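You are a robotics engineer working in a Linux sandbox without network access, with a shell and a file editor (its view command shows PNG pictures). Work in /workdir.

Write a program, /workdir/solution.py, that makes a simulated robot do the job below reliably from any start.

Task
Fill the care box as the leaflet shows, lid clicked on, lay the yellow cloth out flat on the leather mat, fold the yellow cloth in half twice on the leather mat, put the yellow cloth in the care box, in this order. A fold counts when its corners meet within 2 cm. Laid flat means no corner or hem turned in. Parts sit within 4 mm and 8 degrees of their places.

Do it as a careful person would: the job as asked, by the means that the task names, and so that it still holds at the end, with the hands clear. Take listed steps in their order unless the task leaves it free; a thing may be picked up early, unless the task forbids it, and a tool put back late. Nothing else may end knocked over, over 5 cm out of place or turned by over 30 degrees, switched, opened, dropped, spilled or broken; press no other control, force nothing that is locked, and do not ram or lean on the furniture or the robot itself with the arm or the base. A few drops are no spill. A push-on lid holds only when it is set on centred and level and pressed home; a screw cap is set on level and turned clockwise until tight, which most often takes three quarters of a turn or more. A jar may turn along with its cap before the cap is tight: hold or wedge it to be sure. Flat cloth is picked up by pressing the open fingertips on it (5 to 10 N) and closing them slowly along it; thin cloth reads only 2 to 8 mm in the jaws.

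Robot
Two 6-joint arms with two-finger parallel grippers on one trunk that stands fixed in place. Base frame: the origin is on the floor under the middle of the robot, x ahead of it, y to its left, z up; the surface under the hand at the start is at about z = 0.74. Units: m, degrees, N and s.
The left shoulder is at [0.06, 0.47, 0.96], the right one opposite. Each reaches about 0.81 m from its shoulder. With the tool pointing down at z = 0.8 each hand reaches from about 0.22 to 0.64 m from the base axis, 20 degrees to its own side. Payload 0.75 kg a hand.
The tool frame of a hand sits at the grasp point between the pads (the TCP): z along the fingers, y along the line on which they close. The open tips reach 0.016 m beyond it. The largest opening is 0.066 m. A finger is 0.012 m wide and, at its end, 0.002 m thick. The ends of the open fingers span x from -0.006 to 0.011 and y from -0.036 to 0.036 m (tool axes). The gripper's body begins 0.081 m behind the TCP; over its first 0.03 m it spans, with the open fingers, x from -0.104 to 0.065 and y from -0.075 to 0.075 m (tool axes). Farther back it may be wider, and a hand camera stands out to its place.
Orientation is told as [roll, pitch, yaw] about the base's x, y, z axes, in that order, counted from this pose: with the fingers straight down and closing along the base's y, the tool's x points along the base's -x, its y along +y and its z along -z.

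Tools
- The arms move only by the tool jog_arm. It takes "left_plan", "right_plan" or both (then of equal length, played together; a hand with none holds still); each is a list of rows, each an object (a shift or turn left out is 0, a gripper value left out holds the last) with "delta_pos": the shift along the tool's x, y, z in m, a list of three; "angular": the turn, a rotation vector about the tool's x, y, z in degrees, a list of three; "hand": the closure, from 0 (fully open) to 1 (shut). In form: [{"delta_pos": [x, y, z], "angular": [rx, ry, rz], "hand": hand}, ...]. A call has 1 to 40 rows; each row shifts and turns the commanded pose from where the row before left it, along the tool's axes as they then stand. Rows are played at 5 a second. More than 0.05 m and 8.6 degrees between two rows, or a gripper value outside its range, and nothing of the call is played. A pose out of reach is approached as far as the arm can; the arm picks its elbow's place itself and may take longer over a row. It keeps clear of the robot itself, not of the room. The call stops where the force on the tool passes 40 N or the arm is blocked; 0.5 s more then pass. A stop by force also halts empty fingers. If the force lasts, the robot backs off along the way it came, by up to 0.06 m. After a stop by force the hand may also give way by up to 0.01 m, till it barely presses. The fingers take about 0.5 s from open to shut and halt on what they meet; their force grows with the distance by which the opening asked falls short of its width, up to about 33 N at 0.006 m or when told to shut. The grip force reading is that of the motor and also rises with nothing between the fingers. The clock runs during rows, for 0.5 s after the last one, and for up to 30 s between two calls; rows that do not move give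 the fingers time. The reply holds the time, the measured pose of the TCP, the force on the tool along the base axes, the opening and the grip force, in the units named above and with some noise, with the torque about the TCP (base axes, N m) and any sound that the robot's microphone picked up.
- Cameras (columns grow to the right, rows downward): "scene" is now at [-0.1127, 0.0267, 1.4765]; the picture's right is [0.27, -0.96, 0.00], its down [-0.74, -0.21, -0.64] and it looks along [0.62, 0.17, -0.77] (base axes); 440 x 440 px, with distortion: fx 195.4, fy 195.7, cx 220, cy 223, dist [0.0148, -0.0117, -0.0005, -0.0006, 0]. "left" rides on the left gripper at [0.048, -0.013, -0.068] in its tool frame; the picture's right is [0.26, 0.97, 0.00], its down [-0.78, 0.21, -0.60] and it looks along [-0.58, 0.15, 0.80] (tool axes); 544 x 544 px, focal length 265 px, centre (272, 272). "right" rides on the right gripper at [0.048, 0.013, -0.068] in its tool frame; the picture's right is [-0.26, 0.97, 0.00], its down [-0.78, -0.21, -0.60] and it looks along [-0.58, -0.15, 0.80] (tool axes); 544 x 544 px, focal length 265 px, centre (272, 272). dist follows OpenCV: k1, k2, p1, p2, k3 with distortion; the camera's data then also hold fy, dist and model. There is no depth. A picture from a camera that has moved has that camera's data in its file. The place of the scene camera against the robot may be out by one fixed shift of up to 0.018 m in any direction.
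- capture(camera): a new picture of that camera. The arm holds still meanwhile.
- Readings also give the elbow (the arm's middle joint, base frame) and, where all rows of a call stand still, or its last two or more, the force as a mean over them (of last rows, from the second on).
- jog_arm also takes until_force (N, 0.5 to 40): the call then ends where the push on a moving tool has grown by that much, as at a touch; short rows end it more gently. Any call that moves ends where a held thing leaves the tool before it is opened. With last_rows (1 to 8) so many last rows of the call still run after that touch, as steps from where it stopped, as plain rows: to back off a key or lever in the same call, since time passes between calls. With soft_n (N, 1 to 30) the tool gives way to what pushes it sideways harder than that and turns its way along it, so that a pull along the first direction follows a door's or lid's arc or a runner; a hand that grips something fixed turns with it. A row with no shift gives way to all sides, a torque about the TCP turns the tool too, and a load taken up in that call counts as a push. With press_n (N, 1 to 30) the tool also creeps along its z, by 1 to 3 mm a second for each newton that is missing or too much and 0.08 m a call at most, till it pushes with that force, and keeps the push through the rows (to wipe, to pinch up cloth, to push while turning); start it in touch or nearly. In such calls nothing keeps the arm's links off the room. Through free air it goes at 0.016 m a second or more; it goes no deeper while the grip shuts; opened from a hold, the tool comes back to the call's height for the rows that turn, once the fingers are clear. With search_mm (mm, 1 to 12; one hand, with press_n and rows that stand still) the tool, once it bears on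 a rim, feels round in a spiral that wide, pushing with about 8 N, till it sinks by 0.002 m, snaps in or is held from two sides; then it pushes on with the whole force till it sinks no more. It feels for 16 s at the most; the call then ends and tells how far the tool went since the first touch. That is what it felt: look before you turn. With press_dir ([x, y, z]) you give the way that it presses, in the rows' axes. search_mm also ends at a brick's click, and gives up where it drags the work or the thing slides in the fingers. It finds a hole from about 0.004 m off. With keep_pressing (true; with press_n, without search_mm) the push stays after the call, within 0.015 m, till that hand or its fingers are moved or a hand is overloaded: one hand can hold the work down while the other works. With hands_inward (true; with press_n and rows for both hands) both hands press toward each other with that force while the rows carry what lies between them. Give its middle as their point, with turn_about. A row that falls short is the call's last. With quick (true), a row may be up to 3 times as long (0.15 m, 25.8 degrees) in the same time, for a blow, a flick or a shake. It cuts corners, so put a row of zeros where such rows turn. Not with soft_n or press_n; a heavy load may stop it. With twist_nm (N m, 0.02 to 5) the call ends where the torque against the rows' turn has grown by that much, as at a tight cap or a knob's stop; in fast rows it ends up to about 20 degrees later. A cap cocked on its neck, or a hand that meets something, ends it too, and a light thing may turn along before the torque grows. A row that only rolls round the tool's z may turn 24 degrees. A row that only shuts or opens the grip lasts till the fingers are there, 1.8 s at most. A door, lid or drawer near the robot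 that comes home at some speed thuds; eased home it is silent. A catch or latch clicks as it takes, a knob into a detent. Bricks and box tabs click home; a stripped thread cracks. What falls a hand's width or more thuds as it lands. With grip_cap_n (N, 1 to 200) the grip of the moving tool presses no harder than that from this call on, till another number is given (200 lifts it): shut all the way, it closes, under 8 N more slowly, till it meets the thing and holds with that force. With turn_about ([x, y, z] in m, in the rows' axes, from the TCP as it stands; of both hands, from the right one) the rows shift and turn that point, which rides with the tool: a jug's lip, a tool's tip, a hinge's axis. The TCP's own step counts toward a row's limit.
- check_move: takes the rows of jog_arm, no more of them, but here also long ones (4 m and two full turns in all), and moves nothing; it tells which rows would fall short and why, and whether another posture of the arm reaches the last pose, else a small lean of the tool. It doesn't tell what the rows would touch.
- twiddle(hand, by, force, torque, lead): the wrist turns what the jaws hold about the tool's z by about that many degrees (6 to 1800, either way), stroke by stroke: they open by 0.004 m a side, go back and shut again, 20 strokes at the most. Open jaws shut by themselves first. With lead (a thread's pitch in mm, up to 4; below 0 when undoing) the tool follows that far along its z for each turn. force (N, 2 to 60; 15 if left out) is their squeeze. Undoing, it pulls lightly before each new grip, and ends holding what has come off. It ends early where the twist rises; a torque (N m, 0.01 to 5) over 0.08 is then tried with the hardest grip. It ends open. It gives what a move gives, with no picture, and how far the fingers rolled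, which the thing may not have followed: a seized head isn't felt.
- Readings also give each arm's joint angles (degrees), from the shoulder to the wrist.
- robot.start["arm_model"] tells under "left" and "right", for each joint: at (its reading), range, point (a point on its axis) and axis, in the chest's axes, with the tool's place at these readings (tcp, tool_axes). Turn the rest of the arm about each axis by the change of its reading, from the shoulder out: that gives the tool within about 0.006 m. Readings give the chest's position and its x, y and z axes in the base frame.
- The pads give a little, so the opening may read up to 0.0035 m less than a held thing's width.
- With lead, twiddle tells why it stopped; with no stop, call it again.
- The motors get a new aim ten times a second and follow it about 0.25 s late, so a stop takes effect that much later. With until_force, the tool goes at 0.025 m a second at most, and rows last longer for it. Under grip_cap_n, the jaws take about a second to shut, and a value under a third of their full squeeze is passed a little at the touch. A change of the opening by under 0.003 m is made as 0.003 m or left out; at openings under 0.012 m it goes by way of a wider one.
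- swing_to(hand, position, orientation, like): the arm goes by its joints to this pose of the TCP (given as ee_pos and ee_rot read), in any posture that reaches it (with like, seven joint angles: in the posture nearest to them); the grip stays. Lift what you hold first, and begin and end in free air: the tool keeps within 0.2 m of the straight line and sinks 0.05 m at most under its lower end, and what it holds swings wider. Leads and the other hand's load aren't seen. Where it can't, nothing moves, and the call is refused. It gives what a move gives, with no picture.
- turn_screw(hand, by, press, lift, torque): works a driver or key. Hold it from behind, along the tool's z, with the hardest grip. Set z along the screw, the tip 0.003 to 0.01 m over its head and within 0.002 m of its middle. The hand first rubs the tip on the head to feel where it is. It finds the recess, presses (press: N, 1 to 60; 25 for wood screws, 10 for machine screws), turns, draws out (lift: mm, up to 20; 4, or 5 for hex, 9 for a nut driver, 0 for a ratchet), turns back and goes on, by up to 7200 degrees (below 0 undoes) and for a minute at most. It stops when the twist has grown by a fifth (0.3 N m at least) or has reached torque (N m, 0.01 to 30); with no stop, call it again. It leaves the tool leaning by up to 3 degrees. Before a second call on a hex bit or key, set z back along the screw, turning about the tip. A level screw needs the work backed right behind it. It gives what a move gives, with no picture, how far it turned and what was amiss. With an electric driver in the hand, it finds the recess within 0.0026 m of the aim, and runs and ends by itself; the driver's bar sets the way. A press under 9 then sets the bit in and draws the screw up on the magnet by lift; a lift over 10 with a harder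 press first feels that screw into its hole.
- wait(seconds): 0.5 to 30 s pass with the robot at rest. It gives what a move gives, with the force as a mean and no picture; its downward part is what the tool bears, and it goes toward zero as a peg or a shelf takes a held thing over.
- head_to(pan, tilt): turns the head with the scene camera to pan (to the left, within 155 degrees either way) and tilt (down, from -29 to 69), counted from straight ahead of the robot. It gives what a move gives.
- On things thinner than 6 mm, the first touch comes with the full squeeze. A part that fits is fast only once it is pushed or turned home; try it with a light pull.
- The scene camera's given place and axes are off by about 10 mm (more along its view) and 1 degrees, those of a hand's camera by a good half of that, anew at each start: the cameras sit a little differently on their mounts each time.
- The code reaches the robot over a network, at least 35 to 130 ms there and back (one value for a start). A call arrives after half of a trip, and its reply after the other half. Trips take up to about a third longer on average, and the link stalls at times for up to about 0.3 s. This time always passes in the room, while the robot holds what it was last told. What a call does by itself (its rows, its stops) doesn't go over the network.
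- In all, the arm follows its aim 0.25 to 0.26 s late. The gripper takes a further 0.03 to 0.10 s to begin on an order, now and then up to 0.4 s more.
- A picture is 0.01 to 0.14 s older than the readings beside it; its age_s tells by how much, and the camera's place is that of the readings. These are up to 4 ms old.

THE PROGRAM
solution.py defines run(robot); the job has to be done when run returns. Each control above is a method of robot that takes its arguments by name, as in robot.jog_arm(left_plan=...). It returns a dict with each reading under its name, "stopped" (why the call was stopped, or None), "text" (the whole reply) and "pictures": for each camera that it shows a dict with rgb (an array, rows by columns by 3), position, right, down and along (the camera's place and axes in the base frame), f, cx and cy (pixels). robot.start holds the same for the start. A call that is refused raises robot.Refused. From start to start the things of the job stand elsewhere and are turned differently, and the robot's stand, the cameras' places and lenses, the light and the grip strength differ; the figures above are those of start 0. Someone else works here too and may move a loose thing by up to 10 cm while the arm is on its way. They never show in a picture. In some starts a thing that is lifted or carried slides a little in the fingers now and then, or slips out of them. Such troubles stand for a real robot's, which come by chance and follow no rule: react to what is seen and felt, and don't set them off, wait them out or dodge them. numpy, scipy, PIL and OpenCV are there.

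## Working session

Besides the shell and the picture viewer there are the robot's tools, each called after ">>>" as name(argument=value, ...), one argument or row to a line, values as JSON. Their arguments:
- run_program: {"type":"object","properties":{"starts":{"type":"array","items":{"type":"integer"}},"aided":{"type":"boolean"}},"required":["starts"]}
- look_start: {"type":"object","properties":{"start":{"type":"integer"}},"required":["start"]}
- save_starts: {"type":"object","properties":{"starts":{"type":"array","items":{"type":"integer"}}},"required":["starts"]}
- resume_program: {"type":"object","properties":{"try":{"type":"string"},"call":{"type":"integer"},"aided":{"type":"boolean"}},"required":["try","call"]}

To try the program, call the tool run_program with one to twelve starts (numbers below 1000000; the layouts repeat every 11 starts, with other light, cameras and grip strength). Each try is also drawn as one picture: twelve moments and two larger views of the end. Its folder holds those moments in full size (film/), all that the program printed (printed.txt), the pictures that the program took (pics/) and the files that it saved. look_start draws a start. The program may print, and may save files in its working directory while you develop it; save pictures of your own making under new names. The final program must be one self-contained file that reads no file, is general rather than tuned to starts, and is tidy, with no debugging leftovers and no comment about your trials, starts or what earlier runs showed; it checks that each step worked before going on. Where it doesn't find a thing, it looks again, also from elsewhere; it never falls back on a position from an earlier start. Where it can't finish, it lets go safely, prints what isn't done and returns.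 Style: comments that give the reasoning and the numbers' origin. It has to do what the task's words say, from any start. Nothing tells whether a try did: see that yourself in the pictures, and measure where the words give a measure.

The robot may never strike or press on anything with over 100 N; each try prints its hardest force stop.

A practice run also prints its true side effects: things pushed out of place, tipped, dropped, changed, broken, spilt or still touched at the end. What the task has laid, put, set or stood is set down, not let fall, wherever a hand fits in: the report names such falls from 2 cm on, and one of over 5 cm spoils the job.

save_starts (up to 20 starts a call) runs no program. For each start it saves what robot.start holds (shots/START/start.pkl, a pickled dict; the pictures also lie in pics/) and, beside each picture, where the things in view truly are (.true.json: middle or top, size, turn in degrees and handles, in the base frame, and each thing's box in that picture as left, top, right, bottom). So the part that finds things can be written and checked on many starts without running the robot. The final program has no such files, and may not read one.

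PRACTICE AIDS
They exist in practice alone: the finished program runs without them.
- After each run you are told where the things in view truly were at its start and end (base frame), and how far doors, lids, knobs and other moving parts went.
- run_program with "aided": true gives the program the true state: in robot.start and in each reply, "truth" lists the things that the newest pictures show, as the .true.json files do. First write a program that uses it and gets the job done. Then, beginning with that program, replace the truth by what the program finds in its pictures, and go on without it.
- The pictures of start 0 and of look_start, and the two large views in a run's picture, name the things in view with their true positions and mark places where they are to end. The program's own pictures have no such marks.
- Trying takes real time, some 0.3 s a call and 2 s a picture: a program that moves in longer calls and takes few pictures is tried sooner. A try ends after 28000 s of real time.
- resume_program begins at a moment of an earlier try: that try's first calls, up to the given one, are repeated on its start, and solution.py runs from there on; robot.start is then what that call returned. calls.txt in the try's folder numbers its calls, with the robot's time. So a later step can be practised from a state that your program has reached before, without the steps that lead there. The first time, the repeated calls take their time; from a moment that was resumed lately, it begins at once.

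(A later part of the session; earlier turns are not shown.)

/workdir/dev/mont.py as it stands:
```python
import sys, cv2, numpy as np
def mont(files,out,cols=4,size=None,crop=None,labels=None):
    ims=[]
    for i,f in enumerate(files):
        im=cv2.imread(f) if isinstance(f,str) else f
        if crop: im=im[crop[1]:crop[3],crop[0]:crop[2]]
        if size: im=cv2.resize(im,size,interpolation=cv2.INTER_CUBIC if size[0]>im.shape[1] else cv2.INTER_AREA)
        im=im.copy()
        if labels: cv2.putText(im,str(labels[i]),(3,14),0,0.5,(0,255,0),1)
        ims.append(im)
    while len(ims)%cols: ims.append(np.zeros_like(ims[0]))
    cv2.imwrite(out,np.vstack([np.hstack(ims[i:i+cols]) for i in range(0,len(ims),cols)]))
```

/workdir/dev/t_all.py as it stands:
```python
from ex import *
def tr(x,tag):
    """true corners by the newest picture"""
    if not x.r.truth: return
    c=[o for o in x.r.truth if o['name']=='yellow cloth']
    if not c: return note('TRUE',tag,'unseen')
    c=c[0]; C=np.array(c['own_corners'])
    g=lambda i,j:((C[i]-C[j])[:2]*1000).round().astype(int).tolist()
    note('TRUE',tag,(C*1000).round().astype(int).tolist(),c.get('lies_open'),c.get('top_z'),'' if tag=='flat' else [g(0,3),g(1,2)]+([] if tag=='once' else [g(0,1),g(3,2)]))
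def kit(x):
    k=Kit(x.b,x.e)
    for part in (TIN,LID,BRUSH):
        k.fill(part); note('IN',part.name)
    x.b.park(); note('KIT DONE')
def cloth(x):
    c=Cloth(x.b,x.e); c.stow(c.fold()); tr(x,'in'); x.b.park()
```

View /workdir/dev/m.png

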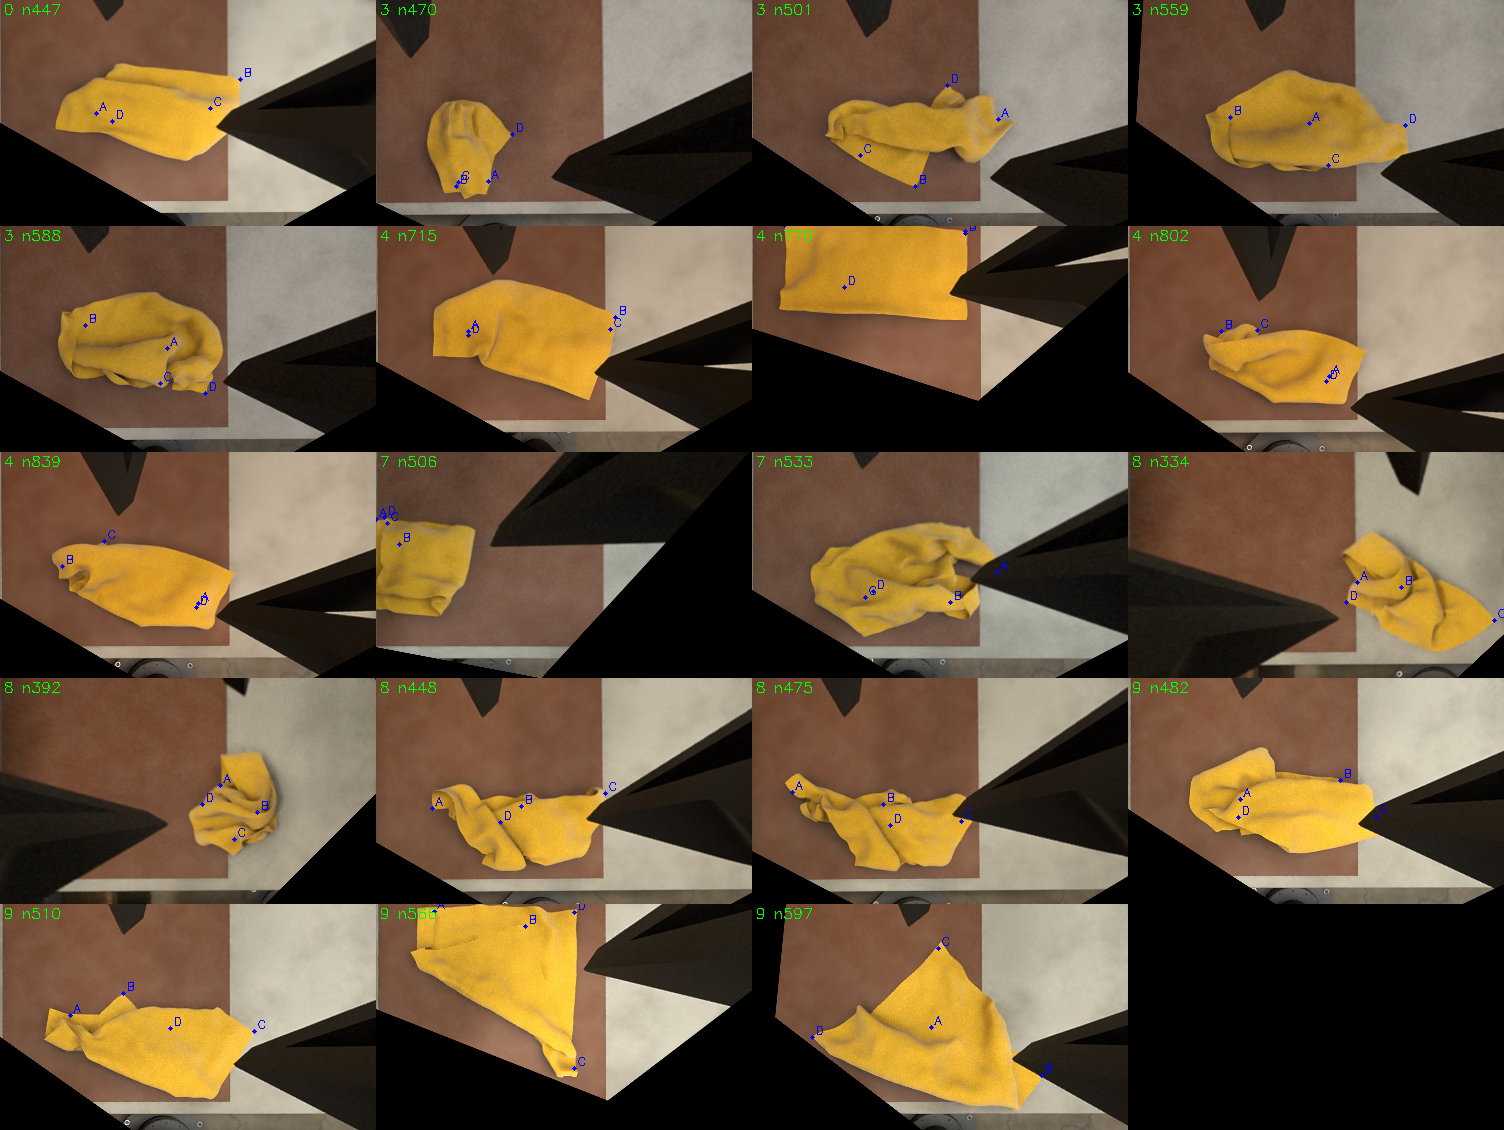

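```bash
cd /workdir; wc -l src/*.py dev/lib.py dev/ex.py dev/t_all.py; cat src/i_cloth.py
```

```text
    99 src/a_geometry.py
   283 src/b_motion.py
   257 src/c_vision.py
    85 src/d_things.py
   197 src/d_tparts.py
   107 src/e_survey.py
   151 src/f_eyes.py
    99 src/g_cloth_vision.py
   385 src/h_kit.py
   389 src/i_cloth.py
    51 dev/lib.py
   185 dev/ex.py
    16 dev/t_all.py
  2304 total
# ----------------------------------------------------------------------------
# Handling the cloth
# ----------------------------------------------------------------------------
PRESS_REACH = 0.575      # a hand that presses needs some bend left in its arm
GATHER = 0.044           # the least opening that raises a pleat: narrower, the cloth stays flat
INSIDE = 0.011           # from a hem to the fingers' middle
SLACK = 0.004
SQUEEZE = 15             # well over the friction of the pressed fingertips


class Cloth:
    """Lays the cloth out, folds it twice and puts it into the box."""

    def __init__(self, body, eyes):
        self.body, self.eyes = body, eyes
        self.z = eyes.mat[2] + 0.001
        # The cloth's place: on the mat's near right part, where both hands reach its sides.
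        self.middle = at_height(eyes.mat, self.z) - [0.025, 0.01, 0]

    # -- single moves ------------------------------------------------------------
    def carried(self, hand, point, yaw):
        """The most upright pose with the fingertips at a point."""
        return at_tips(point, self.body.arms[hand].leaning(np.asarray(point), yaw))

    def touching(self, hand, point, yaw, least=0.0, level=True):
        """The pose with the fingertips' lowest edge on a point."""
        axes = self.body.arms[hand].leaning(point, yaw, level, least, PRESS_REACH)
        pos, axes = at_tips(point, axes)
        return pos + 0.0045 * np.clip(axes[2, 0] / 0.15, -1, 1) * axes[:, 0], axes

    def come_down(self, hand, pose, opening, within=0.001):
        body = self.body
        body.travel(hand, *raised(pose, 0.03), opening=opening)
        body.move(hand, raised(pose, 0.012), step=0.02)
        body.settle(hand, within=within, tries=3)
        if body.move(hand, raised(pose, 0.001), step=0.01):
            raise Miss("the fingers met something hard")

    def holds(self, hand):
        return 0.0007 < self.body.width(hand) < 0.025

    def pinch(self, hand, pose, opening=GATHER, shift=np.zeros(3), squeeze=SQUEEZE):
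        """Presses the open fingertips on the cloth and closes them slowly, while the hand shifts."""
        body = self.body
        self.come_down(hand, pose, opening)
        body.press(hand, 7, [{}] * 5)
        note("   pinch", hand, (1000 * (body.pose(hand)[0] - pose[0])).round(1), round(attitude_parts(pose[1])[1]))
        pos, axes = body.aim[hand]
        rows = body.rows(hand, [(pos + t * shift, axes) for t in np.linspace(0, 1, 8)[1:]])
        for row, width in zip(rows, np.linspace(opening, 0, 8)[1:]):
            row["hand"] = 1 - width / MAX_OPEN
        body.press(hand, 7, rows + [{}], grip_cap_n=squeeze)
        if body.width(hand) > 0.006:            # a pleat that settles reads as a slip, and ends the call
            body.press(hand, 7, [{"hand": 1.0}, {}, {}], grip_cap_n=200)
        note("   width", body.width(hand))
        return self.holds(hand)

    def plough(self, edge, inward, thick, opening=0.05):
        """Grips all layers at an edge; a pinch from above takes only the top one.

        One finger stands still on the cloth and pins its layers.  The other, lower by
        the cloth's thickness, comes along the mat and ploughs the edge up against it.
        """
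        yaw = wrap(bearing(inward) + 90, 180)
        pos, axes = self.touching("left", at_height(edge, self.z + thick / 2) + (opening / 2 - 0.005) * inward, yaw)
        turned = rot(thick / opening * np.cross(inward, UP)) @ axes
        return self.pinch("left", (pos + TIP * (axes - turned)[:, 2], turned), opening, 0.6 * opening * inward, 200)

    def rub(self, hand, force, *way, step=0.006):
        """Presses on where the hand stands, and goes on pressing through some poses."""
        body, poses = self.body, []
        for pose in way:
            poses += body.line(hand, poses[-1] if poses else body.aim[hand], pose, step, turn=6)
        body.press(hand, force, [{}] * 3 + body.rows(hand, poses))

    def carry(self, *way, step=0.02):
        """Moves the hands that hold the cloth through {hand: pose} way points."""
        body, hands = self.body, list(way[0])
        if len(hands) == 2:
            stopped = body.move_both(*way, step=step)
        else:
            stopped = body.move(hands[0], *(goal[hands[0]] for goal in way), step=step)
        if stopped or not all(self.holds(hand) for hand in hands):
            raise Miss("the cloth slipped")

    def let_go(self, hands, opening, back, rise=0.05):
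        """Opens the fingers slowly, draws them out along their length, and rises upright."""
        body, plans = self.body, {}
        body.set_opening(hands, opening, 3)
        for hand in hands:
            start = pos, axes = body.aim[hand]
            out = pos - back * axes[:, 2], axes
            above = self.carried(hand, out[0] + axes @ PAD + rise * UP, attitude_parts(axes)[0])
            plans[hand] = body.rows(hand, body.line(hand, start, out, 0.01) + body.line(hand, out, above, 0.02))
        body.play(plans)
        body.set_opening(hands, MAX_OPEN, grip_cap_n=200)

    def unhand(self, hand, outward):
        """Lets go of a hem that stands up between leaning fingers.

        The lower finger backs away level, so that the hem slides down its face and is not dragged.
        """
        body = self.body
        pos, axes = body.aim[hand]
        apart = axes[:, 1] * np.sign(axes[:, 1] @ outward)
        body.set_opening([hand], 0.012)         # opening reads as a slip, and would end the next call
        widths = np.linspace(0.012, 0.06, 6)
        rows = body.rows(hand, [(pos + w / 2 * (apart - 2 * apart[2] * UP), axes) for w in widths])
        for row, width in zip(rows, widths):
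            row["hand"] = 1 - width / MAX_OPEN
        if body.play({hand: rows + [{}]}):
            body.set_opening([hand], widths[-1], 2)
        body.shift(hand, 0.05 * UP, step=0.015)
        body.set_opening([hand], MAX_OPEN, grip_cap_n=200)

    def slide(self, start, end, yaw, turn=0.0):
        """Shifts and turns the folded cloth under the open fingertips: its layers cling to each other."""
        self.come_down("left", at_tips(start + 0.002 * UP, attitude(yaw)), MAX_OPEN, within=0.002)
        self.rub("left", 3, *(at_tips(start + t * (end - start) + 0.003 * UP, attitude(yaw + t * turn)) for t in (0.5, 1)))
        self.body.shift("left", 0.04 * UP, step=0.015)

    def set_down(self, places, pull=0.0):
        """Undoes pinches.  `places` gives each hand's point and the way to its free end of cloth.

        The free end hangs from the fingers, so the hand lands moving away from it.  Then
        the fingers open under pressure, and the outer one draws the pleat flat.
        """
        body, landing, plans = self.body, {}, {}
        for hand, (point, outward) in places.items():
            axes = body.arms[hand].leaning(point - 0.012 * outward * np.sign(outward @ (body.arms[hand].shoulder - point)), attitude_parts(body.aim[hand][1])[0], True, reach=PRESS_REACH)
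            landing[hand] = at_tips(point - 0.012 * outward + 0.002 * UP, axes)
        self.carry({hand: (pos + 0.012 * places[hand][1] + 0.02 * UP, axes) for hand, (pos, axes) in landing.items()})
        body.settle(*places, within=0.003)
        self.carry(landing, step=0.008)
        for hand, (pos, axes) in landing.items():
            outward, slope = places[hand][1], abs(axes[2, 1])
            drawn = pos + (0.012 + pull) * outward
            widths = np.linspace(0, GATHER, 7)[1:]
            poses = [(pos + t * (drawn - pos), axes) for t in (0, 0, 0, 0.5, 1)]
            poses += [(drawn + w / 2 * (outward + slope * UP), axes) for w in widths]
            plans[hand] = body.rows(hand, poses) + [{}]
            for row, width in zip(plans[hand][5:], widths):
                row["hand"] = 1 - width / MAX_OPEN
        if body.play(plans, press_n=4):         # opening reads as a slip
            body.set_opening(list(places), GATHER, 2)
        note("   set down", [(1000 * (body.pose(h)[0] - body.aim[h][0])).round().tolist() + [round(1000 * body.fingertips(h)[2])] for h in places])
        body.play({hand: body.rows(hand, body.line(hand, body.aim[hand], raised(body.aim[hand], 0.05), 0.015)) for hand in places})
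        body.set_opening(list(places), MAX_OPEN, grip_cap_n=200)

    # -- looking -----------------------------------------------------------------
    def rough_look(self):
        return Sheet([self.eyes.overview()], Area((0.22, -0.45), (0.72, 0.68), 0.003), self.z + 0.005)

    def look(self, target, distance, height=0.0):
        """The outline from two sides, so that the fingers hide none of it."""
        self.body.park("right")
        views = [self.eyes.look("left", target - [0.1 * distance, 0, 0], 1.14 * distance, -105, tilt=12),
                 self.eyes.look("left", target, distance, 0, tilt=-4)]
        return Sheet([view for view in views if view], Area.around(target, 0.6 * distance, 0.001), self.z + height)

    def close_look(self, hand, place, within):
        """The corner nearest to a place, seen from above by the hand that is to pinch it."""
        for turn in (0, -50, 50):
            view = self.eyes.look(hand, place, 0.22, self.body.arms[hand].outward(place) + turn)
            found = seen_corners(view, Area.around(place, 0.12, 0.0007), self.z) if view else []
            found = [corner for corner in found if norm(corner.tip - place) < within]
            if found:
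                return min(found, key=lambda corner: norm(corner.tip - place))
        raise Miss("a corner of the cloth was lost from sight")

    def hand_for(self, place):
        return "right" if place[1] < self.middle[1] - 0.16 else "left"

    def corners(self, target):
        """The tips of the corners that lie low: these show at the same place from two sides."""
        hand, found = self.hand_for(target), []
        out = self.body.arms[hand].outward(target)
        for turn in (-75, 0, 75):
            view = self.eyes.look(hand, target, 0.32, out + turn)
            found += seen_corners(view, Area.around(target, 0.27, 0.001), self.z) if view else []
        note("   seen", [((1000 * c.tip[:2]).round().tolist(), [round(bearing(h)) for h in c.hems], np.round(c.lengths, 3).tolist()) for c in found])
        return [corner.tip for corner in found if sum(norm(corner.tip - other.tip) < 0.008 for other in found) > 1]

    # -- laying out --------------------------------------------------------------
    def corner_grip(self, hand, corner, hem):
        """The pose that gathers one of a corner's two hems, right beside the corner."""
        point = corner.tip + (GATHER / 2 + 0.009) * corner.hems[hem] + INSIDE * corner.hems[1 - hem]
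        out = self.body.arms[hand].outward(point)
        return self.touching(hand, point, out + wrap(bearing(corner.hems[hem]) + 90 - out, 180))

    def pinch_corner(self, hand, corner, hem=None):
        """Returns the hand's yaw against the hem, which is the one that runs to the right unless told."""
        hem = np.argmin([way[1] for way in corner.hems]) if hem is None else hem
        pose = self.corner_grip(hand, corner, hem)
        if not (self.body.arms[hand].reaches(*pose) and self.pinch(hand, pose)):
            raise Miss("a corner of the cloth was not gripped")
        return wrap(attitude_parts(pose[1])[0] - bearing(corner.hems[hem]))

    def draw_out(self, tip):
        """Lays the cloth down in a line to the right of one corner, and returns that corner's place.

        The right hand only drags it along the table's near edge.  The left hand has room
        to lift it till it hangs free, which undoes whatever folds it has.
        """
        hand = self.hand_for(tip + [0, 0.07, 0])
        self.body.park(*(other for other in HANDS if other != hand))
        self.pinch_corner(hand, self.close_look(hand, tip, 0.015))
        start, yaw = self.body.fingertips(hand), attitude_parts(self.body.aim[hand][1])[0]
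        if hand == "right":
            goal = np.array([0.325, min(start[1] + 0.19, self.middle[1] - 0.12), self.z])
            way = [(at_height(start, self.z + 0.03), yaw), (goal + [0.005, -0.09, 0.03], 0)]
        else:
            goal = np.array([0.38, self.middle[1] + 0.05, self.z])
            way = [(start + 0.2 * UP, yaw), (goal + [0, -0.2, 0.42], 0), (goal + [0, -0.31, 0.37], 0)]
        self.carry(*({hand: self.carried(hand, point, yaw)} for point, yaw in way + [(goal + 0.03 * UP, 0)]))
        self.set_down({hand: (goal, heading(90))})
        return goal + [-0.012, GATHER + 0.009, 0]

    def spread(self, left, right):
        """Lifts the cloth by two neighbouring corners and lays it on the mat, towards the robot."""
        body = self.body
        body.park()
        right = self.close_look("right", right, 0.02)
        body.park()
        left = self.close_look("left", left, 0.05)
        yaws = {"left": self.pinch_corner("left", left, 1), "right": self.pinch_corner("right", right, 0)}
        note("   yaws", yaws)
        apart = CLOTH_SIDE - 2 * INSIDE - SLACK
        edge = self.middle - [CLOTH_SIDE / 2, 0, 0]

        def both(ahead, height, aside=0.0, narrower=0.0):
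            return {hand: self.carried(hand, edge + [ahead, aside + side * (apart - narrower) / 2, height], yaws[hand])
                    for hand, side in zip(HANDS, (1, -1))}

        aside = (left.tip[1] + right.tip[1]) / 2 - edge[1]
        probe("pinched")
        self.carry({hand: raised(body.aim[hand], 0.05) for hand in HANDS},
                   both(0.065, 0.26, 0.8 * aside, 0.03), both(0.105, 0.36, 0.45 * aside, 0.01), both(0.245, 0.31), step=0.025)
        self.carry(both(0.29, 0.275), both(0.17, 0.19), both(0.05, 0.1), both(-0.022, 0.055), both(-0.045, 0.02))
        body.set_opening(HANDS, 0.03, 2)
        body.move_both(both(-0.06, 0.03), both(-0.06, 0.08), step=0.015)
        body.set_opening(HANDS, MAX_OPEN, grip_cap_n=200)

    def draw_back(self, sheet):
        """Draws the cloth to its place by the middle of its far hem."""
        start = sheet.edge((sheet.corners[1] + sheet.corners[2]) / 2, sheet.ahead) - 0.012 * sheet.ahead
        end = self.middle + [CLOTH_SIDE / 2 - 0.012, 0, 0]
        self.come_down("left", self.touching("left", start, 0, level=False), 0.0, within=0.002)
        self.rub("left", 4, raised(self.touching("left", end, 0, level=False), 0.001))
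        self.body.shift("left", 0.03 * UP, step=0.015)
        self.body.set_opening(["left"], MAX_OPEN)

    def is_flat(self, sheet):
        return sheet.is_rectangle(CLOTH_SIDE, CLOTH_SIDE, 0.024) and sheet.angles.max() < 112 and sheet.share > 0.93

    def lay_out(self):
        """Works on the cloth, from whatever state, till it lies flat at its place."""
        lead, tried, spreads = None, [], 0
        for _ in range(12):
            try:
                sheet = self.rough_look()
                note("rough", sheet.centre, round(sheet.share, 2))
                if sheet.share > 0.8 and spreads < 3:
                    sheet = self.look(sheet.centre, 0.42)
                    tell("flat", sheet)
                    if self.is_flat(sheet) and norm(sheet.centre - self.middle) < 0.02 and abs(sheet.yaw) < 6:
                        return sheet
                    pair = sheet.corners[[3, 0]]
                else:
                    tips = self.corners(sheet.centre)
                    partners = [tip for tip in tips if lead is not None and 0.19 < norm(tip - lead) < 0.32]
                    if not partners:
                        fresh = [tip for tip in tips if all(norm(tip - other) > 0.02 for other in tried)]
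                        tried.append(min(fresh or tips or sheet.corners, key=lambda tip: tip[0]))
                        lead, spreads = None, 0
                        lead = self.draw_out(tried[-1])
                        continue
                    pair = lead, min(partners, key=lambda tip: tip[0])
                lead, spreads = None, spreads + 1
                self.spread(*pair)
                self.draw_back(self.look(self.middle - [0.04, 0, 0], 0.42))
            except Miss as miss:
                self.recover(miss)
        raise Trouble("the cloth does not lie flat")

    def recover(self, miss):
        """Lowers what the hands still hold of the cloth, and lets go."""
        print(f"{miss}; trying again")
        body, plans = self.body, {}
        for hand in HANDS:
            if self.holds(hand):
                low = self.carried(hand, at_height(body.fingertips(hand), self.z + 0.03), attitude_parts(body.aim[hand][1])[0])
                plans[hand] = body.rows(hand, body.line(hand, body.aim[hand], low, 0.02))
        if plans:
            body.play(plans)
        body.back_off(*HANDS)

    # -- folding -----------------------------------------------------------------
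    def fold_once(self, sheet):
        """Lifts the cloth by the middles of its sides, and lays the two hanging halves down together."""
        body, corners = self.body, sheet.corners
        middles = {"right": (corners[0] + corners[1]) / 2, "left": (corners[2] + corners[3]) / 2}
        left = unit(middles["left"] - middles["right"])
        near = np.cross(UP, left)
        spots = {"left": sheet.edge(middles["left"], left) - 0.011 * left,
                 "right": sheet.edge(middles["right"], -left) + 0.011 * left}
        note("spots", spots)
        if not (self.pinch("left", self.touching("left", spots["left"], bearing(-left)))
                and self.pinch("right", self.touching("right", spots["right"], bearing(left), 24))):
            raise Miss("the cloth's sides were not gripped")
        held = {hand: (body.fingertips(hand), body.pose(hand)[1]) for hand in HANDS}

        def both(nearer, height, lean):
            turn = rot(np.radians(lean) * np.cross(UP, near))
            return {hand: (tips + nearer * near + height * UP - TIP * turn @ axes[:, 2], turn @ axes)
                    for hand, (tips, axes) in held.items()}

        self.carry(both(0, 0.165, 0), step=0.015)
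        self.carry(both(-0.05, 0.16, 20), *(both(0.125 * t - 0.04, 0.135 - 0.119 * t, 20 + 25 * t)
                                            for t in np.linspace(0, 1, 6)), step=0.012)
        self.let_go(HANDS, 0.02, 0.025)
        sheet = self.look(self.middle, 0.34, 0.001)
        tell("once", sheet)
        if not sheet.is_rectangle(0.48 * CLOTH_SIDE, CLOTH_SIDE, 0.018):
            raise Miss("the first fold is uneven")
        return sheet

    def fold_twice(self, sheet):
        """Takes both layers at the right end and lays them on the left end.

        A pinch from above takes the upper layer only.  So one finger stands still on
        the cloth, and the other, a little lower, ploughs both hems up from the mat.
        That leaves a pucker, which does no harm if it is far from the four corners.
        """
        body, left = self.body, sheet.left
        end = sheet.edge(sheet.corners[1] - 0.095 * sheet.ahead, -left)
        if not self.plough(end, left, 0.0035):
            raise Miss("the cloth's end was not gripped")
        start, axes = body.fingertips("left"), body.pose("left")[1]
        note("   held", (start - end) @ left - 0.005)
        goal = sheet.edge(sheet.corners[2] - 0.083 * sheet.ahead, left) - 0.034 * left + 0.016 * UP
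        way = []
        for t in np.linspace(0.1, 1, 10):
            # The strong lean in mid-air tips the loose corners over to the right side.
            turned = rot(-np.radians(np.interp(t, [0, 0.55, 0.7, 1], [0, 67, 68, 49])) * sheet.ahead) @ axes
            tips = start + (goal - start) * (1 - np.cos(np.pi * t)) / 2 + 0.09 * np.sin(np.pi * t) * UP
            way.append({"left": (tips - TIP * turned[:, 2], turned)})
        self.carry(*way, step=0.015)
        body.settle("left", within=0.002, tries=2)
        self.unhand("left", left)
        sheet = self.look(sheet.centre + 0.07 * left, 0.28, 0.004)
        tell("twice", sheet)
        if not sheet.is_rectangle(0.49 * CLOTH_SIDE, 0.49 * CLOTH_SIDE, 0.018):
            raise Miss("the second fold is uneven")
        return sheet

    def fold(self):
        for _ in range(4):
            try:
                return self.fold_twice(self.fold_once(self.lay_out()))
            except Miss as miss:
                self.recover(miss)
        raise Trouble("the cloth is not folded")

    # -- into the box ------------------------------------------------------------
    def stow(self, sheet):
        """Drags the cloth into the tray by its first fold: held at any other edge, its layers shift."""
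        tray = placed(self.eyes.find_box(), [*TRAY, BOX_FLOOR - BOX_HEIGHT])
        place = np.array([tray[0], self.middle[1] + 0.03, sheet.centre[2]])
        self.slide(sheet.centre, place, sheet.yaw, -95 - sheet.yaw)
        sheet = self.look(place, 0.28, 0.004)
        tell("turned", sheet)
        edge = sheet.edge(sheet.centre, sheet.left)
        if not self.plough(edge, -sheet.left, 0.006, 0.035):
            raise Miss("the folded cloth was not gripped")
        probe("shut")
        way = [[tray[0], edge[1] + 0.02, self.z + 0.042], tray + [0, -0.09, 0.04], tray + [0, -0.02, 0.035], tray + [0, 0.045, 0.017]]
        for point in way:
            self.carry({"left": at_tips(point, attitude(0))}, step=0.015)
            probe("in")
        self.let_go(["left"], 0.03, 0.0)
        for _ in range(3):
            sheet = self.look(tray, 0.28, tray[2] - self.z + 0.005)
            tell("stowed", sheet)
            gap = at_height(tray - sheet.centre, 0)
            if norm(gap) < 0.012:
                break
            start = sheet.centre + 0.03 * unit(gap)
            self.slide(start, start + gap, -90)
```

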